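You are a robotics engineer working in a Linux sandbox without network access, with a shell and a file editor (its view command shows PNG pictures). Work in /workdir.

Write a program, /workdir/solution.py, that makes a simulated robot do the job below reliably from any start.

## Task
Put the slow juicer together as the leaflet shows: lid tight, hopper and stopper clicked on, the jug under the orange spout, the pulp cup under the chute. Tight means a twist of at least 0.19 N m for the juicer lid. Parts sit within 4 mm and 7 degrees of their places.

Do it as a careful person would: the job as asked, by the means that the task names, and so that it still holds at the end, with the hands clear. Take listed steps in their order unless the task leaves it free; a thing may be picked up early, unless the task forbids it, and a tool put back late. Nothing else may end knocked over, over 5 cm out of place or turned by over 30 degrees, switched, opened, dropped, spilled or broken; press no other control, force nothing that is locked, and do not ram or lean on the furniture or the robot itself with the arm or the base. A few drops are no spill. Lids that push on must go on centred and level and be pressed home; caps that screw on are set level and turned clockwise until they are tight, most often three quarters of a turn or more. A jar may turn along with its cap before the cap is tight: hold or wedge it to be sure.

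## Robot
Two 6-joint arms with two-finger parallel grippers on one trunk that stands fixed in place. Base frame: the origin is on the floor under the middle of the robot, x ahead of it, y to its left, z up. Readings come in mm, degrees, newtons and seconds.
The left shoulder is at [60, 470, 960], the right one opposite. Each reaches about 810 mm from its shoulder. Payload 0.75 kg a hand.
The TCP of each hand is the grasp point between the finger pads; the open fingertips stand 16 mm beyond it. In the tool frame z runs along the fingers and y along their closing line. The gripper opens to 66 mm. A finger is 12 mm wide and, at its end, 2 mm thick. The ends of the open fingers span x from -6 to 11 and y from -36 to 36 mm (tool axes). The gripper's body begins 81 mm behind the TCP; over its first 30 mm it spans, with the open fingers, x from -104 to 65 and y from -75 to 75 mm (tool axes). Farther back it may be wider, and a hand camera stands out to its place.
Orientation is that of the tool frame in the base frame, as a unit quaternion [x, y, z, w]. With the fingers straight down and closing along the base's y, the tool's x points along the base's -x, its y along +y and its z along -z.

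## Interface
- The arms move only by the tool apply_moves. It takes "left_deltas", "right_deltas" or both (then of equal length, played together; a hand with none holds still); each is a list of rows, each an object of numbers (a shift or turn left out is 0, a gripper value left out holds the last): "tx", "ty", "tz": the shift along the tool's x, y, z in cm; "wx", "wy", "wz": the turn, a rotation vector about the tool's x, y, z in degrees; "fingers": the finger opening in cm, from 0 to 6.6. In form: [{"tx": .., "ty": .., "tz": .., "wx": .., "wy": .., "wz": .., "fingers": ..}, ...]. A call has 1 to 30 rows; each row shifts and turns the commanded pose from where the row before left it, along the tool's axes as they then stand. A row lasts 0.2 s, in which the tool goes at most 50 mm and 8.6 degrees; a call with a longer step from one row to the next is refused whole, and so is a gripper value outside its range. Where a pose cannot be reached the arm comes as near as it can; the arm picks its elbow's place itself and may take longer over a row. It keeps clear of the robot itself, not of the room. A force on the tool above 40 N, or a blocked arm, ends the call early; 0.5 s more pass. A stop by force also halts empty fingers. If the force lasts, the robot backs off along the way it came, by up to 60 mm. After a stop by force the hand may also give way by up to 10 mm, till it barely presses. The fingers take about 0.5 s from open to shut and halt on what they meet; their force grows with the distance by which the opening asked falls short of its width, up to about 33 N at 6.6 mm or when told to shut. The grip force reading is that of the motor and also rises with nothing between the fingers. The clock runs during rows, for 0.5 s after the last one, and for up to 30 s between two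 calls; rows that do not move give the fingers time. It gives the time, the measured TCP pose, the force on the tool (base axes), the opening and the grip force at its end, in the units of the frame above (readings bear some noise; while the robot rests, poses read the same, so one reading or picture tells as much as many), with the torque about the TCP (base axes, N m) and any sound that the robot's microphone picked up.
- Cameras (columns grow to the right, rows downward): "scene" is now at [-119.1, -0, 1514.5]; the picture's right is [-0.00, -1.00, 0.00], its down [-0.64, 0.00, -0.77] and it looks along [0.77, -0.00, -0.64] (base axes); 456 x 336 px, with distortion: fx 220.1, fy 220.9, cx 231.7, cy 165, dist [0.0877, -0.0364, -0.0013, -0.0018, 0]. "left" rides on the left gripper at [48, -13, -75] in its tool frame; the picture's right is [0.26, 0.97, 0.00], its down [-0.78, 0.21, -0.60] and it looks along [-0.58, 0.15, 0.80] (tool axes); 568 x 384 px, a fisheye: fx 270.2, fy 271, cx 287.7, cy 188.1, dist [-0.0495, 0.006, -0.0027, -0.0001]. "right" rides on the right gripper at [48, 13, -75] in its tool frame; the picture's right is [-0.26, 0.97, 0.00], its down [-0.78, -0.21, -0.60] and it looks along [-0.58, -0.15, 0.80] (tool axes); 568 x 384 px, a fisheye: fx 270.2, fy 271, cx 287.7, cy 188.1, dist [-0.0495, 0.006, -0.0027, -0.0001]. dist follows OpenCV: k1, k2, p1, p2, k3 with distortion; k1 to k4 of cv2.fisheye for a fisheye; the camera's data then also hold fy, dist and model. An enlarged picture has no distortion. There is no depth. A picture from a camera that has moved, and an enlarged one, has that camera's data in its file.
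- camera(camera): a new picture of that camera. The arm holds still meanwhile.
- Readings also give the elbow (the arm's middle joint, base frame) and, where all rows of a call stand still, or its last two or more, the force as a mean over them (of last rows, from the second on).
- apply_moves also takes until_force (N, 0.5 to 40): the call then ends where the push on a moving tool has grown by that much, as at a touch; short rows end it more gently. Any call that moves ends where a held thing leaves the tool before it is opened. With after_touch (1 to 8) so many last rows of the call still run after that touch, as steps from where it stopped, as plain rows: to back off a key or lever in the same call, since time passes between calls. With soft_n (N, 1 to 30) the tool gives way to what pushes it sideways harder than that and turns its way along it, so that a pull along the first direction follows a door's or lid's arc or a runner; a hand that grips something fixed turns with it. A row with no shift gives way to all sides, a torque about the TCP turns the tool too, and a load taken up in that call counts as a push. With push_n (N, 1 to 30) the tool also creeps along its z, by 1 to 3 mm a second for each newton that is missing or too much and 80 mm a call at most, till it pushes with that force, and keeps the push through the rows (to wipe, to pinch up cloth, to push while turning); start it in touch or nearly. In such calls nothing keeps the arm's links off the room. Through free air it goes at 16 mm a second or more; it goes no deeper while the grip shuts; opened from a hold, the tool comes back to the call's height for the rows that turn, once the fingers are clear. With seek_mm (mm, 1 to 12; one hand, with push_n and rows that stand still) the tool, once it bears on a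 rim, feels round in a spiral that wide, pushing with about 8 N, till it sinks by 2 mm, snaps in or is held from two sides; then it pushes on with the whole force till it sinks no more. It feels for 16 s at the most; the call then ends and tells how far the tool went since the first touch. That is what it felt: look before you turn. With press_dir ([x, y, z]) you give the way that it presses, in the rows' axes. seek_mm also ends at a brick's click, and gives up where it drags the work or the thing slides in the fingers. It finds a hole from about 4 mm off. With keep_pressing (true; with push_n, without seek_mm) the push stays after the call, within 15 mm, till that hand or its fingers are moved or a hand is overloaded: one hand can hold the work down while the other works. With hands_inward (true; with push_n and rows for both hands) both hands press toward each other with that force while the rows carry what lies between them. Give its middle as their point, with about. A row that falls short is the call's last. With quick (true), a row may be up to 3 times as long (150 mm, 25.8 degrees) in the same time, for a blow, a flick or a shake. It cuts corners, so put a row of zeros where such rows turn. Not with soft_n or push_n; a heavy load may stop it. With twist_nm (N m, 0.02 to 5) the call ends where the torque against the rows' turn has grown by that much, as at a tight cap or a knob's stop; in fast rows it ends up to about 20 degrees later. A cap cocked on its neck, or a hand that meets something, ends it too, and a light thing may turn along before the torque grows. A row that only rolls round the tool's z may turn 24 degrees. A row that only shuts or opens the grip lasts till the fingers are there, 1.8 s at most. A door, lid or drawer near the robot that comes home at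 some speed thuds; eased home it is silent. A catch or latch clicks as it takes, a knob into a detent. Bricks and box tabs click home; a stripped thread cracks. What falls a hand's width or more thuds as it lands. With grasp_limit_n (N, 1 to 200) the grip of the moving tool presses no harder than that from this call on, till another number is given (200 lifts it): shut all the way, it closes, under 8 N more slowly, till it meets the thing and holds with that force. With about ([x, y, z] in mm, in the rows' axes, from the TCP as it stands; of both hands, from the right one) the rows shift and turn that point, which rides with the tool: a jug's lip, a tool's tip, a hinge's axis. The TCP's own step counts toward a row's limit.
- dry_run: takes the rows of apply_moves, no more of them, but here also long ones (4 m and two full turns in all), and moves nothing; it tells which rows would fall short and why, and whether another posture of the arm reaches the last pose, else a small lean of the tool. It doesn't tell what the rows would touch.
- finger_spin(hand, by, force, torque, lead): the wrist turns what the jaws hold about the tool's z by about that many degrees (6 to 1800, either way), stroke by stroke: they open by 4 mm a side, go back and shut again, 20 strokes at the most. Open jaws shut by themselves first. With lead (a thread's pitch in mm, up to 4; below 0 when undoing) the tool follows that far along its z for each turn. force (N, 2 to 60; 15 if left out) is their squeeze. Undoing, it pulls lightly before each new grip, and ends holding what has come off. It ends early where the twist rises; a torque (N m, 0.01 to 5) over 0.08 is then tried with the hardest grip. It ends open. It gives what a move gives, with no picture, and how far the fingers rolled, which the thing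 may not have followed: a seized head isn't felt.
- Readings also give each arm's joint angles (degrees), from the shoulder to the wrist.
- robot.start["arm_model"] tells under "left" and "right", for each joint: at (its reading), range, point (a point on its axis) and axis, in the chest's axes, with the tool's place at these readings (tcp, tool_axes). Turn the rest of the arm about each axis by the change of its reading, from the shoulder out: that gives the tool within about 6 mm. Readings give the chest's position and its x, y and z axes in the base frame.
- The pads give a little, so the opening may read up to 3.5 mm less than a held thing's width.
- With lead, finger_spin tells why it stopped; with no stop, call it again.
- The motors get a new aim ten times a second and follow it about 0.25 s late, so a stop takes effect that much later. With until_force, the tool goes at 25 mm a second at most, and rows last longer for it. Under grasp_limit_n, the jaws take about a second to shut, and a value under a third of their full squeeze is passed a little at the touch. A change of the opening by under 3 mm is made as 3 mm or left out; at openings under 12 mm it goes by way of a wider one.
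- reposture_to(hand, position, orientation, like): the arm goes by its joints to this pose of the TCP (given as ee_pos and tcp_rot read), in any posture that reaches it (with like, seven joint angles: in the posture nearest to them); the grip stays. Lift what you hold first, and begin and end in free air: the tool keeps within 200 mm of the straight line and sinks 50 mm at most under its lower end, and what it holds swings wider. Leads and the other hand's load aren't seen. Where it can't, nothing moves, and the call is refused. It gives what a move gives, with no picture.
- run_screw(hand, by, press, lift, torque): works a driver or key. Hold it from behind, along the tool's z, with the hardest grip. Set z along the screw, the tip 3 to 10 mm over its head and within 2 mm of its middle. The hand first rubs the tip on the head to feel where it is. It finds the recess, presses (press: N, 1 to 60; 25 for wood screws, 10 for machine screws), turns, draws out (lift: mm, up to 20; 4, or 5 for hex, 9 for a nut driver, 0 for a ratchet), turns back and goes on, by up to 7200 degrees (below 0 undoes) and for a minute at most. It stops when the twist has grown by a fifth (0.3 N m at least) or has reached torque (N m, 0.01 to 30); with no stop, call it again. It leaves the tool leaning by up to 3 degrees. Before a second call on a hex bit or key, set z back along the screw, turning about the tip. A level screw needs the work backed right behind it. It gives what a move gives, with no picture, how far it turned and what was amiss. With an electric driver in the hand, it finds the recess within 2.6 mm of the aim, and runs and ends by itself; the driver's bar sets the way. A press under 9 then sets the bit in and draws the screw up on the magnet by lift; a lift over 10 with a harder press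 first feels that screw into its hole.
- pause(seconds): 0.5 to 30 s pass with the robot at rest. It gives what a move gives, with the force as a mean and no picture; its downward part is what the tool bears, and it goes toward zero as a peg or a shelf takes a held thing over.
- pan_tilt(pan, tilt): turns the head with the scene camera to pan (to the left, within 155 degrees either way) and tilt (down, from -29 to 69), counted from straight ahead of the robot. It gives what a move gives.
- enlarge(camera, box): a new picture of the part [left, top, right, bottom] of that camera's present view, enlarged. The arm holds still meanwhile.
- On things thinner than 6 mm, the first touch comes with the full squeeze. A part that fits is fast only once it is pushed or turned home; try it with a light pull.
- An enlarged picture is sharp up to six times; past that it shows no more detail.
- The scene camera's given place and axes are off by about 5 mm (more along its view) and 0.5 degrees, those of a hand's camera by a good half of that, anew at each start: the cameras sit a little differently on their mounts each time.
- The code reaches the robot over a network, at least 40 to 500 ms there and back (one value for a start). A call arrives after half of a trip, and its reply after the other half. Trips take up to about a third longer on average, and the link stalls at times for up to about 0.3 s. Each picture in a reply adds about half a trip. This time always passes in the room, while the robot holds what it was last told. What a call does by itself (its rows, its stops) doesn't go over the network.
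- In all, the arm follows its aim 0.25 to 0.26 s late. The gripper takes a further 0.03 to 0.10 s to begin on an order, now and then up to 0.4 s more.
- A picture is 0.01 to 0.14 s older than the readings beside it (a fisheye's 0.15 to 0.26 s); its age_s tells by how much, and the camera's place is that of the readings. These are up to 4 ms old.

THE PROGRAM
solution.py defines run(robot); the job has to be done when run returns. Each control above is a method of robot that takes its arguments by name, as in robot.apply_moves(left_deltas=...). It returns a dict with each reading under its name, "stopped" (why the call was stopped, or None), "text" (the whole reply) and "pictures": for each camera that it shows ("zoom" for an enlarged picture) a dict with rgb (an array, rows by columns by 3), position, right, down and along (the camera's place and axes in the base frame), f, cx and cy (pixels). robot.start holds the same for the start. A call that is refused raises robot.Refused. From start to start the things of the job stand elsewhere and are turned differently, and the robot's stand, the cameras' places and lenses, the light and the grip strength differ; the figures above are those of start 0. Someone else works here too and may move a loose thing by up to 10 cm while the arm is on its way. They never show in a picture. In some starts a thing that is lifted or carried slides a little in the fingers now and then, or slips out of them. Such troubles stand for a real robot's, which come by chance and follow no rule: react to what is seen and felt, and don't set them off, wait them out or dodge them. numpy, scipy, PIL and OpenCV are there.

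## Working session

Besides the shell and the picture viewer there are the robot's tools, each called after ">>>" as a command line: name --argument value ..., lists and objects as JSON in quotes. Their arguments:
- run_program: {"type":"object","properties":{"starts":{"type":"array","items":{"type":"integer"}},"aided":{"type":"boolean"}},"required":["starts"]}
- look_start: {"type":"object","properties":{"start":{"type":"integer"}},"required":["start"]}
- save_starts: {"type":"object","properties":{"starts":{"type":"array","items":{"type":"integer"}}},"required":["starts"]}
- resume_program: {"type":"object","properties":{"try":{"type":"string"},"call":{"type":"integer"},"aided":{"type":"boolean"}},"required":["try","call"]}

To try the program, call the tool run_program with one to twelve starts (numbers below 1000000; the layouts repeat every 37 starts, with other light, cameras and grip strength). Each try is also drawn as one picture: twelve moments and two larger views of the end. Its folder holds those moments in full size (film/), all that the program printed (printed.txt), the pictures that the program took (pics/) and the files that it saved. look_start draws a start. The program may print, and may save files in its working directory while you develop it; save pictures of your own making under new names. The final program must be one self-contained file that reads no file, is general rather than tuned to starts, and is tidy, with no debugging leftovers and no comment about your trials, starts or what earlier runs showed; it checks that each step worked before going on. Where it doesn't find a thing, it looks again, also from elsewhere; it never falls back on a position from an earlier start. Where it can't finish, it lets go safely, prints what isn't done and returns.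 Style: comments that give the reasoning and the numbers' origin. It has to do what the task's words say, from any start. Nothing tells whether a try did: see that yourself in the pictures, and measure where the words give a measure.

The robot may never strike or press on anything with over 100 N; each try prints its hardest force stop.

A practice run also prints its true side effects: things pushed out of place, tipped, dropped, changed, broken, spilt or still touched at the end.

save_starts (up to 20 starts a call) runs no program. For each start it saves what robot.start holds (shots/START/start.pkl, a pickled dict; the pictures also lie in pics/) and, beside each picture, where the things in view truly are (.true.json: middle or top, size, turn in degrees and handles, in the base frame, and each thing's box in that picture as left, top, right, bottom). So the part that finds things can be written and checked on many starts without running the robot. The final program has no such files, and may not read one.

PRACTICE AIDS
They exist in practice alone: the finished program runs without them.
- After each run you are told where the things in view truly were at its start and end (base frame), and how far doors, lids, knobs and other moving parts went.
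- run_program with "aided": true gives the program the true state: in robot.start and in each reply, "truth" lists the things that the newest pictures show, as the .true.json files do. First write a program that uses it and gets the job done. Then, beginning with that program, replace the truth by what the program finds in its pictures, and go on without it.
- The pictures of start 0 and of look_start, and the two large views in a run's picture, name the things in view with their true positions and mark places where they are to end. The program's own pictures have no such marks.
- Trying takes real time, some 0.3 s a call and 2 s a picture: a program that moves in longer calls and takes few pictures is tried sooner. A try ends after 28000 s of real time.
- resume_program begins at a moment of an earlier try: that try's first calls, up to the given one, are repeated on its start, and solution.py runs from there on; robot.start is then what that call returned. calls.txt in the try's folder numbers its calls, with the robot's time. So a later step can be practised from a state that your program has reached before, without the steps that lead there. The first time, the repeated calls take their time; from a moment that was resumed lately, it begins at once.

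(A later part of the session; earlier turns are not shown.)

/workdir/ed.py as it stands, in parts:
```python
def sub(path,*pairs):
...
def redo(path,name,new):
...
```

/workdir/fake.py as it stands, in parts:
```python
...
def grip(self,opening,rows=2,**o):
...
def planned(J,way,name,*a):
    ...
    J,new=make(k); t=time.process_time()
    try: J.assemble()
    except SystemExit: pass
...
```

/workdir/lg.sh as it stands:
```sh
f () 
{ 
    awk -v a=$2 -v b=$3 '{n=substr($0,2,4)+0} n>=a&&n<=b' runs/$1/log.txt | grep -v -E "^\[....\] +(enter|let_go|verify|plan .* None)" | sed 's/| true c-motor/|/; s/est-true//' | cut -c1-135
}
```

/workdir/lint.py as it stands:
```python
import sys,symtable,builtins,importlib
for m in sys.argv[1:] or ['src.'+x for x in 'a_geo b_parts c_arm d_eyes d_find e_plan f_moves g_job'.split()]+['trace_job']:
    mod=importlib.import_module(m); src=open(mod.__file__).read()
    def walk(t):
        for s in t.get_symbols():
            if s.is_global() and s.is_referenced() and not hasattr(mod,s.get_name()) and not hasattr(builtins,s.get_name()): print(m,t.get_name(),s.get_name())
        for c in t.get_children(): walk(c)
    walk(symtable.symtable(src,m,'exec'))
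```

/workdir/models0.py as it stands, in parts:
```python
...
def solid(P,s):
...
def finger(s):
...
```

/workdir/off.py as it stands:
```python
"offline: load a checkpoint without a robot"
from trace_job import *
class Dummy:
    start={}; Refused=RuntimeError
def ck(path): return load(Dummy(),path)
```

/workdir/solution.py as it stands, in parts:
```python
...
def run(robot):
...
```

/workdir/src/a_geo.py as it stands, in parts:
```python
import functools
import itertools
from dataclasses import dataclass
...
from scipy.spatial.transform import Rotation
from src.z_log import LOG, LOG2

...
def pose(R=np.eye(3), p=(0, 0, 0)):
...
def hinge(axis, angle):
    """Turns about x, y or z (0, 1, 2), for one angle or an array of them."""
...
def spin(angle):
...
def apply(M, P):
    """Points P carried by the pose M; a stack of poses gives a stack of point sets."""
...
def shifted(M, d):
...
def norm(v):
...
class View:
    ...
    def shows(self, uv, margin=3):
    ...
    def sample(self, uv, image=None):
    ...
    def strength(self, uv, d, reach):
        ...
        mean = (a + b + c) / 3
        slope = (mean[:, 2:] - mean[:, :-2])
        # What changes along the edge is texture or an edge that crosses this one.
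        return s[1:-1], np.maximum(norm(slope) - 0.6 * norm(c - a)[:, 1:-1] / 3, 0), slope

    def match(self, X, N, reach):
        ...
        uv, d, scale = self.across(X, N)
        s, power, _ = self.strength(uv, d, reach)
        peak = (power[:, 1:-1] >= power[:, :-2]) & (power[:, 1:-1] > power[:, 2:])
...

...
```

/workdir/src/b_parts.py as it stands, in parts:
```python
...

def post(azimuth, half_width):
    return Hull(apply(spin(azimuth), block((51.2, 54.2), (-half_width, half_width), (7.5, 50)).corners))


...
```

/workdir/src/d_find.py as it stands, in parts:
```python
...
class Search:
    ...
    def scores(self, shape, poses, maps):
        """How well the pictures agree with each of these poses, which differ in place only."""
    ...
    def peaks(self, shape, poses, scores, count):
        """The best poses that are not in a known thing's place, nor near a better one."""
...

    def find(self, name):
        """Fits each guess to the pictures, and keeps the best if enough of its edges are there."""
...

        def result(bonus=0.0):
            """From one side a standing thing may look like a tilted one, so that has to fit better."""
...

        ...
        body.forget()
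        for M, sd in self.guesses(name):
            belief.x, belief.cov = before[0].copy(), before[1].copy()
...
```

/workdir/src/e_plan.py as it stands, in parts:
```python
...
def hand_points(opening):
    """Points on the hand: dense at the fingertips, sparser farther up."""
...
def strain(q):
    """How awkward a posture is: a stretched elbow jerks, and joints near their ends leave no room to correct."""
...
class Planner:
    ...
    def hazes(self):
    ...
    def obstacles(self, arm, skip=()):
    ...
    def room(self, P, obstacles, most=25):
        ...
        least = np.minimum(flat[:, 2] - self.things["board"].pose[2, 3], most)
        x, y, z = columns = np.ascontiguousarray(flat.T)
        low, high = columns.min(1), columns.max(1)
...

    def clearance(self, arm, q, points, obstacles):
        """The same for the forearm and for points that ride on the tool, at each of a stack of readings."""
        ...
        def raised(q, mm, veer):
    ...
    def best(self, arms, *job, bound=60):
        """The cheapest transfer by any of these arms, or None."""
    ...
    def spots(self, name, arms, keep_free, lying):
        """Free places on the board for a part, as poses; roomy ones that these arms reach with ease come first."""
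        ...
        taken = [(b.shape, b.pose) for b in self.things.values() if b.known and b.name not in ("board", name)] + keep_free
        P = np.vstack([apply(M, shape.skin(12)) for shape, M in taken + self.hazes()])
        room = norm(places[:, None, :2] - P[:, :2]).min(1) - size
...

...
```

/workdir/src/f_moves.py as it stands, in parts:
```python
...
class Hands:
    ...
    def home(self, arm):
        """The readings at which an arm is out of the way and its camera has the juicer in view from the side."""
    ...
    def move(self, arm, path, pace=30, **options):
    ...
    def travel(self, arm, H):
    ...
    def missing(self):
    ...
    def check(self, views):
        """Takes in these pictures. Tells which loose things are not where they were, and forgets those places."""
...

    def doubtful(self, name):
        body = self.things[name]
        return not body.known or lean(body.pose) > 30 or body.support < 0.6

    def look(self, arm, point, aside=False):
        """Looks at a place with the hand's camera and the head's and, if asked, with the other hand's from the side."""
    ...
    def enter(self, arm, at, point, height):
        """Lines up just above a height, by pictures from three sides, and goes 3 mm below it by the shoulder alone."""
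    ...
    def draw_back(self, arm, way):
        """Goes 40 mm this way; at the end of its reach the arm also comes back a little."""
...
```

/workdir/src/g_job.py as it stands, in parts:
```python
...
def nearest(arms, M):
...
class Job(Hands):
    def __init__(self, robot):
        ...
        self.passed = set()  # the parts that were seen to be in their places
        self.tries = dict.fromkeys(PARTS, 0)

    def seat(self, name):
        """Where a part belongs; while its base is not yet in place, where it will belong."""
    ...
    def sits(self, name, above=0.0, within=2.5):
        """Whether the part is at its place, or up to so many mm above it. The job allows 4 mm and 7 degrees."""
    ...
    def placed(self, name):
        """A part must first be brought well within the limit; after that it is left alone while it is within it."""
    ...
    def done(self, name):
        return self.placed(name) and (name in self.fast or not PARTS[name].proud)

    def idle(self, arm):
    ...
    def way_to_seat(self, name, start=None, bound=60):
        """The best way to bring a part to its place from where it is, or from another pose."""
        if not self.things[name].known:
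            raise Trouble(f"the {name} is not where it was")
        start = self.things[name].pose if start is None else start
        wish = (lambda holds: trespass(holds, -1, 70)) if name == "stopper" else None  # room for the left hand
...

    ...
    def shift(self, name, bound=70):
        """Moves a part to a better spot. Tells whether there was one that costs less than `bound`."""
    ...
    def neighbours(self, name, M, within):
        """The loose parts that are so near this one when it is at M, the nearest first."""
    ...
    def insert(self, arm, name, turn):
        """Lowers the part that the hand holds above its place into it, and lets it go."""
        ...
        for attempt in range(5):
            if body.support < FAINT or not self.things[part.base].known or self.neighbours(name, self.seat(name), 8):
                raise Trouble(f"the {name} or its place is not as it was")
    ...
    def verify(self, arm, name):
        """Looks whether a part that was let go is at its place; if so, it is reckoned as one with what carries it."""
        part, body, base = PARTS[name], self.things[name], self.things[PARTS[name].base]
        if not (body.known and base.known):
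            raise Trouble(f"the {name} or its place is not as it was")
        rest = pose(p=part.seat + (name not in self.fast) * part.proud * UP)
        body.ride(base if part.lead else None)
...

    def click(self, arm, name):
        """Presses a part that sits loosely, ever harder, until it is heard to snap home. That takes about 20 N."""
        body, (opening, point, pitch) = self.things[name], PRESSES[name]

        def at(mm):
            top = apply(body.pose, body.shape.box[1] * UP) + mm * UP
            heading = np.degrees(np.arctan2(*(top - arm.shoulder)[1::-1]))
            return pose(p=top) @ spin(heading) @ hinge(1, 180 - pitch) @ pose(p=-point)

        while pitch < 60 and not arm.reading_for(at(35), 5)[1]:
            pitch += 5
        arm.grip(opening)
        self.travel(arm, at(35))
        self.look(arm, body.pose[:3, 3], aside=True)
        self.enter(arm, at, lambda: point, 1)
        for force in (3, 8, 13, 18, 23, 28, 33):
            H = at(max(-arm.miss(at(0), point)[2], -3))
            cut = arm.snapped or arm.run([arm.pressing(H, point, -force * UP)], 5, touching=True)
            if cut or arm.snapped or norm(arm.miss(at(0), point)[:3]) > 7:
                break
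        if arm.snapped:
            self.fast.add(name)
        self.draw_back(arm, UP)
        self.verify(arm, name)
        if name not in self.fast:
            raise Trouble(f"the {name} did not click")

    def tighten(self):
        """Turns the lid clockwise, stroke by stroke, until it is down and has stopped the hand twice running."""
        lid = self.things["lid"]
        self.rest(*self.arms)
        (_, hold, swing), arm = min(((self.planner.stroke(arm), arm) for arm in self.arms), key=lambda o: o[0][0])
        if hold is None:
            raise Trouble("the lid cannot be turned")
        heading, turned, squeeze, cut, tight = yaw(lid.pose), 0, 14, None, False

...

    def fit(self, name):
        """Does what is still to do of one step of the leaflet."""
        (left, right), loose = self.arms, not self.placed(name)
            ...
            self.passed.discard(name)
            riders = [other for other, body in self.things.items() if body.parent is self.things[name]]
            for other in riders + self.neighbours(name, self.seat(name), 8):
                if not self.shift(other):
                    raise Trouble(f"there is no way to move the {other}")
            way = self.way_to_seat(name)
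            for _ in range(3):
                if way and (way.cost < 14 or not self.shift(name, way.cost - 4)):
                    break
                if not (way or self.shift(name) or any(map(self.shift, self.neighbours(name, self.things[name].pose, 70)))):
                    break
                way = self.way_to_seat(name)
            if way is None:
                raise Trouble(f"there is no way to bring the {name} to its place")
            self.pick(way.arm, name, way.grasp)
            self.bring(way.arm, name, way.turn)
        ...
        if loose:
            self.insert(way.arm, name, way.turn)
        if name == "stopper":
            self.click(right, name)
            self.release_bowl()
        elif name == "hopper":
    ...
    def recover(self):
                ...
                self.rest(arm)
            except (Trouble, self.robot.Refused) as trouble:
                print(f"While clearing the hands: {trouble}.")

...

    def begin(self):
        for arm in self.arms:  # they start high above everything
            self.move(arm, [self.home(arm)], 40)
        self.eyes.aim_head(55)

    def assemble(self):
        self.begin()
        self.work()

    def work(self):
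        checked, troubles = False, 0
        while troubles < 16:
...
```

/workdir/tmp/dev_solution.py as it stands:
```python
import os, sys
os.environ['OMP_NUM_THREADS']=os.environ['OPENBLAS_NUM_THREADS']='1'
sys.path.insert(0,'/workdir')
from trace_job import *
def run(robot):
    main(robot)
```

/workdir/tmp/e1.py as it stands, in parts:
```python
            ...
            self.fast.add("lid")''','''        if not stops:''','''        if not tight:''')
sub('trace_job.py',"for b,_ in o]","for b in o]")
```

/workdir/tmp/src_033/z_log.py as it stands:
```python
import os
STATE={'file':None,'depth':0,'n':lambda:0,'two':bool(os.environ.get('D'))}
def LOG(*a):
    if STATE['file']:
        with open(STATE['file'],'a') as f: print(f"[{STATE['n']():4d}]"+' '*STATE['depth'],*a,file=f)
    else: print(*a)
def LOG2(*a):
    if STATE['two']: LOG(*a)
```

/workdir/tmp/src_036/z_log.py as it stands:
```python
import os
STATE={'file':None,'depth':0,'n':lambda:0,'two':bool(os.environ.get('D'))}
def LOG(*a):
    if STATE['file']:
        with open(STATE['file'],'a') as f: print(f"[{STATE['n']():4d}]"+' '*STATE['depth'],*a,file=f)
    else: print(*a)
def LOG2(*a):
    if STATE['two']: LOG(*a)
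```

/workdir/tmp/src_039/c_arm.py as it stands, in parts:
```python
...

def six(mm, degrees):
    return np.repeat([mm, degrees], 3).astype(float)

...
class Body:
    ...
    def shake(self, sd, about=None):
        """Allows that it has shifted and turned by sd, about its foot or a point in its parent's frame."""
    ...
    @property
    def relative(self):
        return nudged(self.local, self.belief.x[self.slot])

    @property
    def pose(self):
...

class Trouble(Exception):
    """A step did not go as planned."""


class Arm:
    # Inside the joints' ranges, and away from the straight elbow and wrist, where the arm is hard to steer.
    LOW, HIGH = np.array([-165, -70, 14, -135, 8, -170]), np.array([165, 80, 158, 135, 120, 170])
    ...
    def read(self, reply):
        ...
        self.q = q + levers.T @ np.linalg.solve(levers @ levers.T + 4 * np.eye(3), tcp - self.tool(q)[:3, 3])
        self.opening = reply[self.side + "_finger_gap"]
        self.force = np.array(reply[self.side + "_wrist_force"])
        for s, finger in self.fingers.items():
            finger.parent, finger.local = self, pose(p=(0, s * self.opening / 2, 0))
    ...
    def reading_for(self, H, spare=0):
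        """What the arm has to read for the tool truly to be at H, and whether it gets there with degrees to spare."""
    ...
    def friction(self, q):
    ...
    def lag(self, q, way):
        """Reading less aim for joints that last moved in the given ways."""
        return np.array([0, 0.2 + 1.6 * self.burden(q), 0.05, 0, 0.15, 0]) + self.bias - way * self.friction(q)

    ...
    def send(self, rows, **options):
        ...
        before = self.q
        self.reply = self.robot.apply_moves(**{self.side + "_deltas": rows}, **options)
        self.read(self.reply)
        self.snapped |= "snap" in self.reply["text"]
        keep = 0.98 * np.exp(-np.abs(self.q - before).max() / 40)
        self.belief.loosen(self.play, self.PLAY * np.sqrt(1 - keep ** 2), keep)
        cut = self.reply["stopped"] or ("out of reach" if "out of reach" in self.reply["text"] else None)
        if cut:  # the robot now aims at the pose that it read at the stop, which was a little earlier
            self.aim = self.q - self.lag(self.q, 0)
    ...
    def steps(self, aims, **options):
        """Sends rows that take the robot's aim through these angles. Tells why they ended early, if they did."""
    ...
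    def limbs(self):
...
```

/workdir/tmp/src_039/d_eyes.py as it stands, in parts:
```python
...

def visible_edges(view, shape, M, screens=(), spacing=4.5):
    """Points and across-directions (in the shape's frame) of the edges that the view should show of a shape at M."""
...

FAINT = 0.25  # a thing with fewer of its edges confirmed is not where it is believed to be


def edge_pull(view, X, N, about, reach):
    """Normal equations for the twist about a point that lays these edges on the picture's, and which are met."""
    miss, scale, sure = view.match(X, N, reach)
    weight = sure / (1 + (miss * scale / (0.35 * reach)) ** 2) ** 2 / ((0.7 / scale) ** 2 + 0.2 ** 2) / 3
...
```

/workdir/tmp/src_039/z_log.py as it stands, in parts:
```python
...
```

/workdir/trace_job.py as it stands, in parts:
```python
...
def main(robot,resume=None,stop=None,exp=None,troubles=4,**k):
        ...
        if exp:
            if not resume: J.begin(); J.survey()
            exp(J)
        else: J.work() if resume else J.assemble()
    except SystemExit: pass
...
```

```bash
cd /workdir; . ./lg.sh; f 040_start17 385 530;  ./py sends.py 040_start17 436 451
```

```text
[ 388]     look stopper off [ 1.7  0.3 19.8] lean 1.1 yaw 59 sup 0.86/0.71 | [  -3. -104.] foot 916.0 tilt 1
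[ 396]     look stopper off [ 0.4  0.3 19.1] lean 0.9 yaw 59 sup 0.84/0.69 | [  -4. -104.] foot 915.0 tilt 1
[ 400]    lowered to 0.2 of 1.0 F [-3.6 -4.9  2.1]
[ 404]    look stopper off [ 1.3 -0.6  0.5] lean 0.5 yaw 60 sup 0.98/0.67 | [  -4. -104.] foot 896.0 tilt 2
[ 409]     look stopper off [ 1.  -0.6  0.1] lean 1.0 yaw 60 sup 0.97/0.71 | [  -4. -104.] foot 896.0 tilt 1
[ 409] click right stopper 
[ 414]    look stopper off [ 0.1 -0.5  0.6] lean 0.2 yaw 60 sup 0.93/0.73 | [  -4. -104.] foot 896.0 tilt 1
[ 418]     look stopper off [ 0.1 -0.5  0.6] lean 0.2 yaw 60 sup 0.94/0.74 | [  -4. -104.] foot 896.0 tilt 1
[ 426]     look stopper off [ 0.1 -0.5  0.6] lean 0.2 yaw 60 sup 0.92/0.74 | [  -4. -104.] foot 896.0 tilt 1
[ 434]     look stopper off [ 0.2 -0.5  0.6] lean 0.2 yaw 60 sup 0.94/0.74 | [  -4. -104.] foot 896.0 tilt 1
[ 448]     MOVED stopper [1. 0. 5.] tilt 9 1
[ 451]     look stopper off [ 0.3 -0.7  0.3] lean 0.5 yaw 60 sup 0.94/0.73 | [  -3. -105.] foot 896.0 tilt 1
[ 451]  !! Trouble('the stopper did not click')
[ 451] PRINT Trying again: the stopper did not click.
[ 451] recover 
[ 456]    look stopper off [ 0.1 -0.6  0.5] lean 0.1 yaw 60 sup 0.94/0.84 | [  -3. -104.] foot 893.0 tilt 0
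[ 463] == FIT stopper t 779.5 cpu 187 03:38:06
[ 463] steady_bowl 
[ 467]     look stopper off [ 0.  -0.6  0.5] lean 0.2 yaw 60 sup 0.94/0.86 | [  -3. -104.] foot 893.0 tilt 0
[ 470]     look stopper off [ 0.1 -0.6  0.5] lean 0.2 yaw 60 sup 0.95/0.84 | [  -3. -104.] foot 893.0 tilt 0
[ 474]    held gap 3.1 grip 33.2 F [ 4.2 -5.3  0.5] q [-48.1  39.   66.8   1.5  36.6  -4. ]
[ 474] click right stopper 
[ 479]    look stopper off [ 0.1 -0.6  0.5] lean 0.3 yaw 60 sup 0.93/0.74 | [  -5. -105.] foot 895.0 tilt 1
[ 483]     look stopper off [ 0.1 -0.5  0.5] lean 0.3 yaw 60 sup 0.89/0.74 | [  -5. -105.] foot 895.0 tilt 1
[ 492]     look stopper off [ 0.1 -0.5  0.5] lean 0.3 yaw 60 sup 0.90/0.74 | [  -5. -105.] foot 895.0 tilt 1
[ 500]     look stopper off [ 0.1 -0.5  0.5] lean 0.3 yaw 60 sup 0.90/0.73 | [  -5. -105.] foot 896.0 tilt 1
[ 509]     >> apply_moves  ['heard: snap']
[ 513]     look stopper off [ 0.5 -0.6 -0.9] lean 1.0 yaw 60 sup 0.93/0.74 | [  -4. -105.] foot 893.0 tilt 0
[ 518]   look stopper off [ 0.1 -0.4 -0.6] lean 0.2 yaw 60 sup 0.93/0.83 | [  -4. -105.] foot 892.0 tilt 0
[ 522] == FIT cage t 875.4 cpu 203 03:40:07
[ 522]   plan cage left cost 0.7 turn 0 pad [-51. -14.  58.] lean 30
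[ 522] pick left cage [-52. -10.  68.] 
[ 526]     look cage cage:  [10.7  5.3 -0. ] lean 0.2/0 yaw 0.4/0 foot 757.0/757.0 sup 0.86
[ 526]     refind cage True
[ 529]     look cage cage:  [10.8  5.4 -0.1] lean 0.2/0 yaw 0.4/0 foot 756.9/757.0 sup 0.84
[ 529]     refind cage True
runs/040_start17/look0434.pkl
436 r 5 [43.  25.9 82.5  1.3 50.7 -1.3] [ 0.2  1.3 -0.1 -1.1  0.2  0.6] [ 425.9 -129.   952.5] [ 0.  1. -0.]
437 r 5 [43.  25.9 82.5  1.2 50.8 -1. ] [ 0.2  1.3 -0.1 -1.   0.2  0.3] [ 426.  -129.2  952.5] [2. 2. 1.]
438 r 5 [43.1 25.9 82.5  1.1 50.6 -1.8] [ 0.2  1.3 -0.1 -1.2  0.   0.4] [ 426.8 -129.1  952.7] [2. 3. 0.]
439 r 5 [43.  25.9 82.5  1.  50.9 -0.8] [ 0.2  1.3 -0.  -1.2  0.3  0.7] [ 426.1 -130.   952.4] [-2. -2. -1.]
440 r 6 [43.  27.1 82.5  1.  50.6 -0.8] [ 0.2  0.2 -0.  -1.2  0.   0.7] [ 426.6 -129.5  942.2] [-2. -3.  4.]
441 r 3 [42.9 26.7 83.4  1.5 49.4 -1.3] [ 0.2  2.  -0.5 -1.   0.2  0.2] [ 426.2 -129.9  941.7] [9. 8. 2.]
442 r 4 [43.1 26.7 83.8  1.  49.3 -0.8] [ 0.  -0.3 -0.6 -1.2 -0.5  0.4] [ 425.  -130.9  939.5] [ 6.  3. 12.]
443 r 6 [42.8 26.8 83.9  1.4 49.  -0.6] [ 0.1 -0.9 -1.1 -1.1 -0.5  0.6] [ 425.6 -131.3  938.1] [ 5.  5. 17.]
444 r 7 [43.  26.8 84.1  0.9 48.8 -0.8] [-0.  -1.6 -1.5 -1.2 -0.6  0.8] [ 425.5 -131.4  937.5] [ 8.  5. 23.]
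445 r 9 [42.9 26.8 84.3  1.2 48.5 -1.1] [-0.1 -2.3 -1.7 -1.4 -1.   0.5] [ 425.3 -131.5  937. ] [ 6.  4. 27.]
446 r 10 [42.9 26.7 84.5  1.3 48.3 -1.1] [-0.2 -2.9 -1.9 -1.3 -1.4  0.1] [ 425.  -131.9  936.6] [ 3.  3. 29.]
447 r 11 [43.  26.6 84.7  0.6 48.3 -0.6] [-0.  -3.6 -2.  -1.5 -1.6  0.6] [ 424.6 -132.8  935.9] [ 7.  6. 36.]
448 r 13 [43.3 24.3 80.3  0.7 55.1 -0.8] [ 0.2  1.4  0.3 -1.2 -0.1  0.4] [ 423.  -131.7  974.6] [-2. -3. -2.]
```

```bash
cd /workdir; cat > tmp/e2.py <<'EOF'
from ed import *
sub('c_arm','''class Trouble(Exception):
    """A step did not go as planned."""


''','','''def six(mm, degrees):
''','''class Trouble(Exception):
    """A step did not go as planned."""


def six(mm, degrees):
''','''    def relative(self):
''','''    def relative(self):
        if self.local is None:
            raise Trouble(f"the {self.name} is not where it was")
''')
redo('g_job','click','''
    def click(self, arm, name):
        """Presses a part that sits loosely, ever harder, until it is heard to snap home. That takes about 20 N."""
        body, (opening, point, pitch) = self.things[name], PRESSES[name]

        def at(mm):
            top = apply(body.pose, body.shape.box[1] * UP) + mm * UP
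            heading = np.degrees(np.arctan2(*(top - arm.shoulder)[1::-1]))
            return pose(p=top) @ spin(heading) @ hinge(1, 180 - pitch) @ pose(p=-point)

        while pitch < 60 and not arm.reading_for(at(35), 5)[1]:
            pitch += 5
        arm.grip(opening)
        self.travel(arm, at(35))
        for _ in range(3):  # pressed askew, it only cocks; let go, it stands straight again
            self.look(arm, body.pose[:3, 3], aside=True)
            if not self.sits(name, PARTS[name].proud, 4):
                break
            self.enter(arm, at, lambda: point, 1)
            for force in range(3, 34, 5):
                # The finger follows what gives under it, but not so far that it may have slid off.
                aim = arm.pressing(at(-min(arm.miss(at(0), point)[2], 10)), point, -force * UP)
                cut = arm.snapped or arm.run([aim], 5, touching=True)
                if cut or arm.snapped or norm(arm.miss(at(0), point)[:3] / (6, 6, 14)) > 1:
                    break
            if arm.snapped:
                self.fast.add(name)
            self.draw_back(arm, UP)
            if arm.snapped:
                break
            self.things[PARTS[name].base].shake(SWAY / 2 if self.steadied else six(0.2, 0.2))
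        self.verify(arm, name)
        if name not in self.fast:
            raise Trouble(f"the {name} did not click")
''')
sub('g_job','''        if not self.things[name].known:
            raise Trouble(f"the {name} is not where it was")
        start = self''','''        start = self''','''        if not self.things[name].known:
            raise Trouble(f"the {name} is not where it was")
        plan = ''','''        plan = ''','''        if not (body.known and base.known):
            raise Trouble(f"the {name} or its place is not as it was")
        rest =''','''        rest =''','''body.support < FAINT or not self.things[part.base].known or self''','''body.support < FAINT or self''',
'''            self.things[PARTS[name].base].shake(SWAY / 2 if self.steadied else six(0.2, 0.2))
''','')
EOF
./py tmp/e2.py; grep -n "known" src/*.py | cut -c1-170
```

```text
src/c_arm.py:26:        """Lets these values drift by sd; only the share `keep` of what was known of them stays."""
src/c_arm.py:73:    def known(self):
src/c_arm.py:74:        return self.local is not None and (not isinstance(self.parent, Body) or self.parent.known)
src/d_eyes.py:82:        out = [(b.shape, b.pose, -0.4 if b.name == "board" else 1.5) for b in self.things.values() if b.known and b is not but]
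src/d_eyes.py:95:            for body in only or fingers + [b for b in self.things.values() if b.known]:
src/d_eyes.py:185:        self.register(views, [body] + [b for b in self.things.values() if b.known and b.parent is body])
src/d_find.py:52:        """How near each pixel is to this thing's colour; 0 where something known is."""
src/d_find.py:78:        """The best poses that are not in a known thing's place, nor near a better one."""
src/d_find.py:83:                        for b in self.eyes.things.values() if b.known and b is not self.board)
src/d_find.py:178:        return body.known
src/e_plan.py:45:        return [(HAZE, pose(p=place * [1, 1, 0])) for name, place in self.lost.items() if not self.things[name].known]
src/e_plan.py:49:               if b.known and b.name not in skip and not (arm.held and arm.held in (b, b.parent))]
src/e_plan.py:204:        taken = [(b.shape, b.pose) for b in self.things.values() if b.known and b.name not in ("board", name)] + keep_free
src/f_moves.py:58:        return [name for name in ("board", *COLOURS) if not self.things[name].known]
src/f_moves.py:73:        """Finds all that is not known: by the head's camera, and then from above by those of the hands."""
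src/f_moves.py:93:            for name in [name for name in COLOURS if name in doubtful or not self.things[name].known]:
src/f_moves.py:100:        return not body.known or lean(body.pose) > 30 or body.support < 0.6
src/f_moves.py:126:        if body.known and body.parent is None and (body.support < 0.7 or part.period):
src/f_moves.py:129:        if not body.known:
src/f_moves.py:205:        if PARTS[name].lead or not bowl.known or lean(M) > 30:
src/f_moves.py:263:        loose = [(b.shape, b.pose) for b in self.things.values() if b.known and b.parent is None and b.name in PARTS and b.name != but]
src/g_job.py:32:        if not (body.known and self.things["motor"].known):
src/g_job.py:105:                if other in PARTS and other != name and body.known and body.parent is None and not self.placed(other)}
src/g_job.py:191:        if body.known and (fall > 5 or body.support < 0.5):  # it may have stuck on its way down
src/g_job.py:194:            if body.known:
src/g_job.py:370:                if not (self.things[name].known and self.things[PARTS[name].base].known):
```

```bash
cd /workdir; cat > tmp/e3.py <<'EOF'
from ed import *
sub('f_moves','''        return [name for name in ("board", *COLOURS) if not self.things[name].known]
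''','''        """The things that are to be looked for. What rides on one of them is found with it."""
        return [name for name in COLOURS if self.things[name].local is None]
''')
redo('f_moves','survey','''
    def find_board(self):
        """Finds the board, which all else is reckoned from, and gives the picture of the table that showed it."""
        for tilt in (55, 45, 64):
            self.eyes.aim_head(tilt)
            whole = self.eyes.panorama()
            if Search(self.eyes, [whole]).find("board"):
                return whole
        raise Trouble("the board is not to be seen")

    def survey(self):
        """Finds all that is not known: by the head's camera, and then from above by those of the hands."""
        board = self.things["board"]
        if board.known:
            self.rest(*self.arms)
            whole = self.eyes.panorama()
            self.check([whole])
        else:
            for arm in self.arms:  # they start high above everything
                self.move(arm, [self.home(arm)], 40)
            whole = self.find_board()
        wanted = self.missing()
        for name in wanted:
            if name != "stopper":  # that is too small to be found from afar
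                Search(self.eyes, [whole]).find(name)
        for ahead, aside in ((-110, 330), (-110, 210), (0, 400), (-150, 480)):
            doubtful = [name for name in wanted if self.doubtful(name)]
            if not doubtful:
                break
            for arm in self.arms:
                side = np.sign(arm.shoulder[1])
                H = pose(p=board.pose[:3, 3] + (ahead, aside * side, 340)) @ hinge(1, 180)
                if arm.reading_for(H)[1]:
                    self.travel(arm, H)
            views = [self.eyes.picture(arm.camera) for arm in self.arms]
            self.check(views)
            for name in [name for name in COLOURS if name in doubtful + self.missing()]:
                Search(self.eyes, [whole] + views).find(name)
            wanted = self.missing()
        self.planner.lost.clear()
''')
sub('f_moves','''    def doubtful(self, name):
''','''    def doubtful(self, name):
        """From one side alone, a faint thing or one that seems to lie is easily mistaken."""
''')
sub('d_find','''    def find(self, name):''','''    def find(self, name, guesses=None):''','''in self.guesses(name):''','''in guesses or self.guesses(name):''')
sub('g_job','''        return self.placed(name) and (name in self.fast or not PARTS[name].proud)
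''','''        return name in self.passed and self.placed(name) and (name in self.fast or not PARTS[name].proud)

    def survey(self):
        """A part that was lost over its place and is nowhere on the table may have fallen into that place."""
        lost = dict(self.planner.lost)
        super().survey()
        for name in self.missing():
            if name in lost and name in PARTS and norm((self.seat(name)[:3, 3] - lost[name])[:2]) < 40:
                self.rest(*self.arms)
                seat, cameras = self.seat(name), [self.eyes.head] + [arm.camera for arm in self.arms]
                guesses = [(shifted(seat, mm * UP), six(3, 4)) for mm in np.arange(0, PARTS[name].lead + 8, 8)]
                Search(self.eyes, [self.eyes.zoom(camera, seat[:3, 3], 260) for camera in cameras]).find(name, guesses)
''','''            self.insert(way.arm, name, way.turn)
''','''            self.insert(way.arm, name, way.turn)
        elif name not in self.passed:
            self.verify(nearest(self.arms, self.seat(name)), name)
''','''    def begin(self):
        for arm in self.arms:  # they start high above everything
            self.move(arm, [self.home(arm)], 40)
        self.eyes.aim_head(55)

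    def assemble(self):
        self.begin()
        self.work()

    def work(self):
''','''    def assemble(self):
''','''                if not (self.things[name].known and self.things[PARTS[name].base].known):
                    raise Trouble(f"the {name} is not to be found")
''','''                if not (self.things[name].known and self.things["motor"].known):
                    raise Trouble(f"the {name if self.things['motor'].known else 'motor'} is not to be found")
''','''            except (Trouble, self.robot.Refused) as trouble:
                print(f"While''','''            except self.setbacks as trouble:
                print(f"While''','''            except (Trouble, self.robot.Refused) as trouble:
                print(f"Trying''','''            except self.setbacks as trouble:
                print(f"Trying''','''        self.tries = dict.fromkeys(PARTS, 0)
''','''        self.tries = dict.fromkeys(PARTS, 0)
        self.setbacks = Trouble, robot.Refused, ValueError  # the last from a fit or a plan that has nothing to go on
''')
sub('trace_job.py',"if not resume: J.begin(); J.survey()","if not resume: J.survey()","J.work() if resume else J.assemble()","J.assemble()")
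EOF
./py tmp/e3.py; ./py lint.py; sed -n 90,130p fake.py; awk 'length>120{print FILENAME":"FNR": "length}' src/*.py
```

```text
src.b_parts top side
src.b_parts top z
src.b_parts top x
src.b_parts top y
    for b in J.things.values(): b.support=.8
    return J,new
if __name__=='__main__':
  for k in (range(int(sys.argv[1]),int(sys.argv[2])+1) if sys.argv[2]!="-" else map(int,sys.argv[1].split(","))):
    J,new=make(k); t=time.process_time()
    try: J.assemble()
    except SystemExit: pass
    except Exception: W['notes'].append(traceback.format_exc()[-400:])
    print(k,new[:2].astype(int),W['n'],f'{time.process_time()-t:.0f}s','; '.join(dict.fromkeys(W['notes']))[:330],flush=True)
src/a_geo.py:289: 121
src/b_parts.py:18: 122
src/b_parts.py:40: 122
src/b_parts.py:51: 122
src/c_arm.py:182: 126
src/c_arm.py:264: 121
src/d_eyes.py:82: 127
src/d_eyes.py:106: 121
src/d_eyes.py:128: 124
src/d_find.py:103: 124
src/d_find.py:117: 124
src/d_find.py:128: 121
src/d_find.py:134: 124
src/d_find.py:170: 186
src/d_find.py:171: 128
src/e_plan.py:52: 125
src/e_plan.py:64: 131
src/e_plan.py:99: 126
src/e_plan.py:143: 126
src/e_plan.py:204: 122
src/f_moves.py:180: 123
src/f_moves.py:237: 125
src/f_moves.py:279: 135
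src/g_job.py:27: 122
src/g_job.py:75: 121
src/g_job.py:93: 126
src/g_job.py:302: 124
src/g_job.py:332: 121
```

```bash
cd /workdir; awk 'length>120 && !/LOG/{print FILENAME":"FNR":"$0}' src/*.py
```

```text
src/a_geo.py:289:            liable = norm(P[:, :2]) > solid.box[1, 0] + 3 if solid.clear else (which != index) | isinstance(solid, Lathe)
src/b_parts.py:18:    "motor": Shape(Lathe([(0, 0), (64, 0), (67.8, 4), (68.1, 14, C), (62, 117, C), (61.8, 123), (61, 124.2), (0, 124.2)]),
src/b_parts.py:40:    "lid": Shape(Lathe([(61.5, 0), (64.1, 0), (64.3, 14.4), (62.5, 16.6, C), (27.5, 16.6), (24.3, 18.5, C), (24.2, 74, C),
src/b_parts.py:51:COLOURS = {"motor": (-0.4, 0.5, -0.15), "lid": (-0.6, 0.75, -0.15), "cup": (-0.9, 0.6, -0.15), "sieve": (-0.6, 0.7, -0.2),
src/c_arm.py:182:        inside = np.all((q - joints > self.LOW + spare * np.array([1, 1, 3, 1, 1, 1])) & (q - joints < self.HIGH - spare), -1)
src/c_arm.py:264:        cut = self.steps(aims[1:] + ([end] if touching else [end] * 3 + [end - driven * self.friction(last)]), **options)
src/d_eyes.py:82:        out = [(b.shape, b.pose, -0.4 if b.name == "board" else 1.5) for b in self.things.values() if b.known and b is not but]
src/d_eyes.py:106:        """How far these sights of one view may be off together: rows and spread of their twist, and the sd in pixels."""
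src/d_eyes.py:128:        firm = [s for s in mine if s[1].parent not in self.arms and np.all(variance[s[1].slot][:5] < [150, 150, 150, 1, 1])]
src/d_find.py:103:        """Poses of a thing with their uncertainty: standing ones first, then those that lean on the board's edge or lie."""
src/d_find.py:117:            fill = fill + view.sample(uv[None], cv2.GaussianBlur(like, (0, 0), 0.2 * shape.reach))[0, :, 0] * view.shows(uv)
src/d_find.py:128:                if tilt < 30:  # leaning, it touches the table with one side of its foot and has the other over the board
src/d_find.py:134:                for M in self.peaks(shape, np.vstack(sets), np.concatenate([self.scores(shape, s, maps) for s in sets]), 3):
src/d_find.py:171:            if points > 12 and body.support > (self.SURE if name in COLOURS else FAINT) and (not best or result()[0] > best[0]):
src/e_plan.py:52:                out += [(HAND, other.pose), (other.limbs(), np.eye(4))] + [(f.shape, f.pose) for f in other.fingers.values()]
src/e_plan.py:64:                k = np.nonzero((abs(x - middle[0]) < half[0]) & (abs(y - middle[1]) < half[1]) & (abs(z - middle[2]) < half[2]))[0]
src/e_plan.py:99:            ways = [np.array([raised((arm.q, goal)[end], mm * k / 4, veer) for k in (1, 2, 3, 4)]) for veer in (0, 0.2, -0.2)]
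src/e_plan.py:143:        """The best way for this arm to bring a part from the pose start to the pose goal; None if all cost more than `bound`.
src/e_plan.py:204:        taken = [(b.shape, b.pose) for b in self.things.values() if b.known and b.name not in ("board", name)] + keep_free
src/f_moves.py:180:            if self.planner.clearance(arm, path, hand_points(arm.opening), self.planner.obstacles(arm, [name])).min() < -1:
src/f_moves.py:237:        """Goes down in short steps to the height `end`, pressing up to a force where it sticks. Tells the height reached."""
src/f_moves.py:279:        loose = [(b.shape, b.pose) for b in self.things.values() if b.known and b.parent is None and b.name in PARTS and b.name != but]
src/g_job.py:27:        base = self.things[part.base].pose if part.base == "motor" or self.sits(part.base, 8, 8) else self.seat(part.base)
src/g_job.py:75:        """The best transfer that stands a part at a free spot from where it can be taken to its place, and that pose."""
src/g_job.py:93:        for spot, way in itertools.product(self.spots(name, [nearest(self.arms, body.pose)], True)[:20:2], range(0, 360, 45)):
src/g_job.py:302:                if not (way or self.shift(name) or any(map(self.shift, self.neighbours(name, self.things[name].pose, 70)))):
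src/g_job.py:332:            cost = np.where(fine & above[1] & (self.planner.clearance(arm, q, points, obstacles) > 4), strain(q), np.inf)
```

```bash
cd /workdir; cat > tmp/e4.py <<'EOF'
from ed import *
sub('a_geo','''            liable = norm(P[:, :2]) > solid.box[1, 0] + 3 if solid.clear else (which != index) | isinstance(solid, Lathe)
''','''            liable = (norm(P[:, :2]) > solid.box[1, 0] + 3 if solid.clear
                      else (which != index) | isinstance(solid, Lathe))
''','''        return s[1:-1], np.maximum(norm(slope) - 0.6 * norm(c - a)[:, 1:-1] / 3, 0), slope
''','''        return s[1:-1], np.maximum(norm(slope) - 0.2 * norm(c - a)[:, 1:-1], 0)
''','s, power, _ = self.strength','s, power = self.strength','slope = (mean[:, 2:] - mean[:, :-2])','slope = mean[:, 2:] - mean[:, :-2]',
'''import functools
import itertools''','''"""Puts the slow juicer together in the leaflet's order.

The arms' readings are off by more than the parts' fits allow, so nothing is placed by the readings alone. Each
thing, finger and camera has a believed pose. At every look the edges of their measured shapes are laid onto the
pictures, which corrects the poses and the arms' errors together. A part is taken, lined up over its place by such
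looks, lowered, let go and looked at again. What is amiss raises Trouble: the hands are emptied and drawn back, what
is missing is looked for, and the step is begun anew.
"""
import functools
import itertools''')
sub('b_parts','''(62, 117, C), (61.8, 123), (61, 124.2), (0, 124.2)]),
''','''(62, 117, C), (61.8, 123), (61, 124.2),
                          (0, 124.2)]),
''','''(27.5, 16.6), (24.3, 18.5, C), (24.2, 74, C),
                        (20.5, 74, C)''','''(27.5, 16.6), (24.3, 18.5, C),
                        (24.2, 74, C), (20.5, 74, C)''','''"cup": (-0.9, 0.6, -0.15), "sieve": (-0.6, 0.7, -0.2),
           "strainer": (-0.8, 0.35, -0.15), "pusher": (-0.95, 0.3, -0.2), "hopper": (0, 0.4, -0.15),
           "auger": (-0.75, -0.45, -0.1), "cage": (0.05, 0.35, -0.15), "bowl": (-0.25, 0.25, -0.15),
           "jug": (-0.25, 0.2, -0.15), "stopper": (-0.45, 0.35, 1.1)}''','''"cup": (-0.9, 0.6, -0.15),
           "sieve": (-0.6, 0.7, -0.2), "strainer": (-0.8, 0.35, -0.15), "pusher": (-0.95, 0.3, -0.2),
           "hopper": (0, 0.4, -0.15), "auger": (-0.75, -0.45, -0.1), "cage": (0.05, 0.35, -0.15),
           "bowl": (-0.25, 0.25, -0.15), "jug": (-0.25, 0.2, -0.15), "stopper": (-0.45, 0.35, 1.1)}''',
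'''def post(azimuth, half_width):
''','''def post(azimuth, half_width):
    """One of the four uprights of the cage."""
''')
sub('c_arm','''        inside = np.all((q - joints > self.LOW + spare * np.array([1, 1, 3, 1, 1, 1])) & (q - joints < self.HIGH - spare), -1)
        return q - joints, inside & (q[..., 2] > 5)
''','''        low, high = self.LOW + spare * np.array([1, 1, 3, 1, 1, 1]), self.HIGH - spare
        return q - joints, np.all((q - joints > low) & (q - joints < high), -1) & (q[..., 2] > 5)
''','''        cut = self.steps(aims[1:] + ([end] if touching else [end] * 3 + [end - driven * self.friction(last)]), **options)
''','''        tail = [end] if touching else [end] * 3 + [end - driven * self.friction(last)]
        cut = self.steps(aims[1:] + tail, **options)
''','''        self.opening = reply[self.side + "_finger_gap"]
        self.force = np.array(reply[self.side + "_wrist_force"])
''','''        self.opening = reply[self.side + "_finger_gap"]
        LOG3(self, reply)
''','''        self.reply = self.robot.apply_moves(**{self.side + "_deltas": rows}, **options)
        self.read(self.reply)
        self.snapped |= "snap" in self.reply["text"]
''','''        reply = self.robot.apply_moves(**{self.side + "_deltas": rows}, **options)
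        self.read(reply)
        self.snapped |= "snap" in reply["text"]
''','''        cut = self.reply["stopped"] or ("out of reach" if "out of reach" in self.reply["text"] else None)
''','''        cut = reply["stopped"] or ("out of reach" if "out of reach" in reply["text"] else None)
''','''        """Reading less aim for joints that last moved in the given ways."""
''','''        """Reading less aim for joints that last moved in the given ways: their sag, and their friction."""
''')
sub('a_geo','from src.z_log import LOG, LOG2','from src.z_log import LOG, LOG2, LOG3')
open('src/z_log.py','a').write('''
def LOG3(arm,reply):
    import numpy as np
    arm.reply=reply; arm.force=np.array(reply[arm.side+"_wrist_force"])
''')
sub('d_eyes','''        out = [(b.shape, b.pose, -0.4 if b.name == "board" else 1.5) for b in self.things.values() if b.known and b is not but]
''','''        out = [(b.shape, b.pose, -0.4 if b.name == "board" else 1.5)
               for b in self.things.values() if b.known and b is not but]
''','''"""How far these sights of one view may be off together: rows and spread of their twist, and the sd in pixels."""''',
'''"""How far these sights of one view may be off together: their twist's rows and spread, and its sd in pixels."""''',
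'''        firm = [s for s in mine if s[1].parent not in self.arms and np.all(variance[s[1].slot][:5] < [150, 150, 150, 1, 1])]
''','''        firm = [s for s in mine if s[1].parent not in self.arms and np.all(variance[s[1].slot][:5] < six(150, 1)[:5])]
''','''

FAINT = 0.25  # a thing with fewer of its edges confirmed is not where it is believed to be


def edge_pull''','''

def edge_pull''','''def visible_edges(''','''FAINT = 0.25  # a thing with fewer of its edges confirmed is not where it is believed to be


def visible_edges(''')
sub('d_find','''"""Poses of a thing with their uncertainty: standing ones first, then those that lean on the board's edge or lie."""''',
'''"""Poses of a thing with their sd: standing ones first, then those that lean on the board's edge or lie."""''',
'''            fill = fill + view.sample(uv[None], cv2.GaussianBlur(like, (0, 0), 0.2 * shape.reach))[0, :, 0] * view.shows(uv)
''','''            blobs = cv2.GaussianBlur(like, (0, 0), 0.2 * shape.reach)
            fill = fill + view.sample(uv[None], blobs)[0, :, 0] * view.shows(uv)
''','# leaning, it touches the table with one side of its foot and has the other over the board','# leaning, it has one side of its foot on the table and the other over the board',
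'''                for M in self.peaks(shape, np.vstack(sets), np.concatenate([self.scores(shape, s, maps) for s in sets]), 3):
''','''                scores = np.concatenate([self.scores(shape, poses, maps) for poses in sets])
                for M in self.peaks(shape, np.vstack(sets), scores, 3):
''','''            if points > 12 and body.support > (self.SURE if name in COLOURS else FAINT) and (not best or result()[0] > best[0]):
''','''            shown = points > 12 and body.support > (FAINT if name == "board" else self.SURE)
            if shown and (not best or result()[0] > best[0]):
''')
sub('e_plan','''                out += [(HAND, other.pose), (other.limbs(), np.eye(4))] + [(f.shape, f.pose) for f in other.fingers.values()]
''','''                out += [(HAND, other.pose), (other.limbs(), np.eye(4))]
                out += [(finger.shape, finger.pose) for finger in other.fingers.values()]
''','''                k = np.nonzero((abs(x - middle[0]) < half[0]) & (abs(y - middle[1]) < half[1]) & (abs(z - middle[2]) < half[2]))[0]
''','''                k = np.nonzero(np.all(np.abs(columns - middle[:, None]) < half[:, None], 0))[0]
''','x, y, z = columns = np','columns = np','''            ways = [np.array([raised((arm.q, goal)[end], mm * k / 4, veer) for k in (1, 2, 3, 4)]) for veer in (0, 0.2, -0.2)]
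''','''            ways = [np.array([raised((arm.q, goal)[end], mm * k / 4, veer) for k in (1, 2, 3, 4)])
                    for veer in (0, 0.2, -0.2)]
''','''"""The best way for this arm to bring a part from the pose start to the pose goal; None if all cost more than `bound`.
''','''"""The best way for this arm to bring a part from one pose to another; None if all cost more than `bound`.
''','''        taken = [(b.shape, b.pose) for b in self.things.values() if b.known and b.name not in ("board", name)] + keep_free
''','''        taken = [(b.shape, b.pose) for b in self.things.values() if b.known and b.name not in ("board", name)]
''','taken + self.hazes()])','taken + keep_free + self.hazes()])')
sub('f_moves','''            if self.planner.clearance(arm, path, hand_points(arm.opening), self.planner.obstacles(arm, [name])).min() < -1:
''','''            others = self.planner.obstacles(arm, [name])
            if self.planner.clearance(arm, path, hand_points(arm.opening), others).min() < -1:
''','''"""Goes down in short steps to the height `end`, pressing up to a force where it sticks. Tells the height reached."""''',
'''"""Goes down in short steps to the height `end`, pressing where it sticks. Tells the height reached."""''',
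'''        loose = [(b.shape, b.pose) for b in self.things.values() if b.known and b.parent is None and b.name in PARTS and b.name != but]
''','''        loose = [(b.shape, b.pose) for b in self.things.values()
                 if b.known and b.parent is None and b.name in PARTS and b.name != but]
''')
sub('g_job','''        base = self.things[part.base].pose if part.base == "motor" or self.sits(part.base, 8, 8) else self.seat(part.base)
        return base @ pose(p=part.seat)
''','''        there = part.base == "motor" or self.sits(part.base, 8, 8)
        return (self.things[part.base].pose if there else self.seat(part.base)) @ pose(p=part.seat)
''','"""The best transfer that stands a part at a free spot from where it can be taken to its place, and that pose."""',
'"""The best transfer, and its goal, that stands a part at a free spot from where it can go to its place."""',
'''        for spot, way in itertools.product(self.spots(name, [nearest(self.arms, body.pose)], True)[:20:2], range(0, 360, 45)):
''','''        spots = self.spots(name, [nearest(self.arms, body.pose)], lying=True)
        for spot, way in itertools.product(spots[:20:2], range(0, 360, 45)):
''','''            cost = np.where(fine & above[1] & (self.planner.clearance(arm, q, points, obstacles) > 4), strain(q), np.inf)
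''','''            fine &= above[1] & (self.planner.clearance(arm, q, points, obstacles) > 4)
            cost = np.where(fine, strain(q), np.inf)
''','''            riders = [other for other, body in self.things.items() if body.parent is self.things[name]]
            for other in riders + self.neighbours(name, self.seat(name), 8):
                if not self.shift(other):
                    raise Trouble(f"there is no way to move the {other}")
            way = self.way_to_seat(name)
            for _ in range(3):
                if way and (way.cost < 14 or not self.shift(name, way.cost - 4)):
                    break
                if not (way or self.shift(name) or any(map(self.shift, self.neighbours(name, self.things[name].pose, 70)))):
                    break
                way = self.way_to_seat(name)
            if way is None:
                raise Trouble(f"there is no way to bring the {name} to its place")
''','''            way = self.make_way(name)
''','''    def fit(self, name):
''','''    def make_way(self, name):
        """Clears a part and its place, and shifts it or its neighbours until there is a fair way to bring it there."""
        part = self.things[name]
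        riders = [other for other, body in self.things.items() if body.parent is part]
        for other in riders + self.neighbours(name, self.seat(name), 8):
            if not self.shift(other):
                raise Trouble(f"there is no way to move the {other}")
        way = self.way_to_seat(name)
        for _ in range(3):
            if way and (way.cost < 14 or not self.shift(name, way.cost - 4)):
                break
            if not (way or self.shift(name) or any(map(self.shift, self.neighbours(name, part.pose, 70)))):
                break
            way = self.way_to_seat(name)
        if way is None:
            raise Trouble(f"there is no way to bring the {name} to its place")
        return way

    def fit(self, name):
''')
EOF
./py tmp/e4.py; cat > build.py <<'EOF'
"concatenate src into one file"
import re,sys
out=[]
for n in 'a_geo b_parts c_arm d_eyes d_find e_plan f_moves g_job'.split():
    L=[l for l in open(f'/workdir/src/{n}.py').read().split('\n') if not l.startswith('from src') and not re.search(r'\bLOG\d?\(',l)]
    out.append('\n'.join(L).strip('\n'))
s='\n\n\n'.join(out)+'\n'
compile(s,'solution','exec')
open(sys.argv[1] if len(sys.argv)>1 else '/workdir/solution.py','w').write(s)
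print(len(s.split('\n')),'lines; long:',[i+1 for i,l in enumerate(s.split('\n')) if len(l)>120])
EOF
cp solution.py tmp/dev_solution.py; python3 build.py tmp/built.py; ./py lint.py; grep -n "^def \|^class \|    def " tmp/built.py | sed 's/(.*//; s/.*def //; s/.*class //' | sort -u | while read n; do c=$(grep -c "\b$n\b" tmp/built.py); [ $c -lt 2 ] && echo unused $n; done
```

```text
2186 lines; long: []
src.b_parts top side
src.b_parts top z
src.b_parts top x
src.b_parts top y
unused Arm:
unused Belief:
unused Body:
unused Eyes:
unused Hands:
unused Hull:
unused Lathe:
unused Part:
unused Planner:
unused Search:
unused Shape:
unused Transfer:
unused View:
unused Wire:
```

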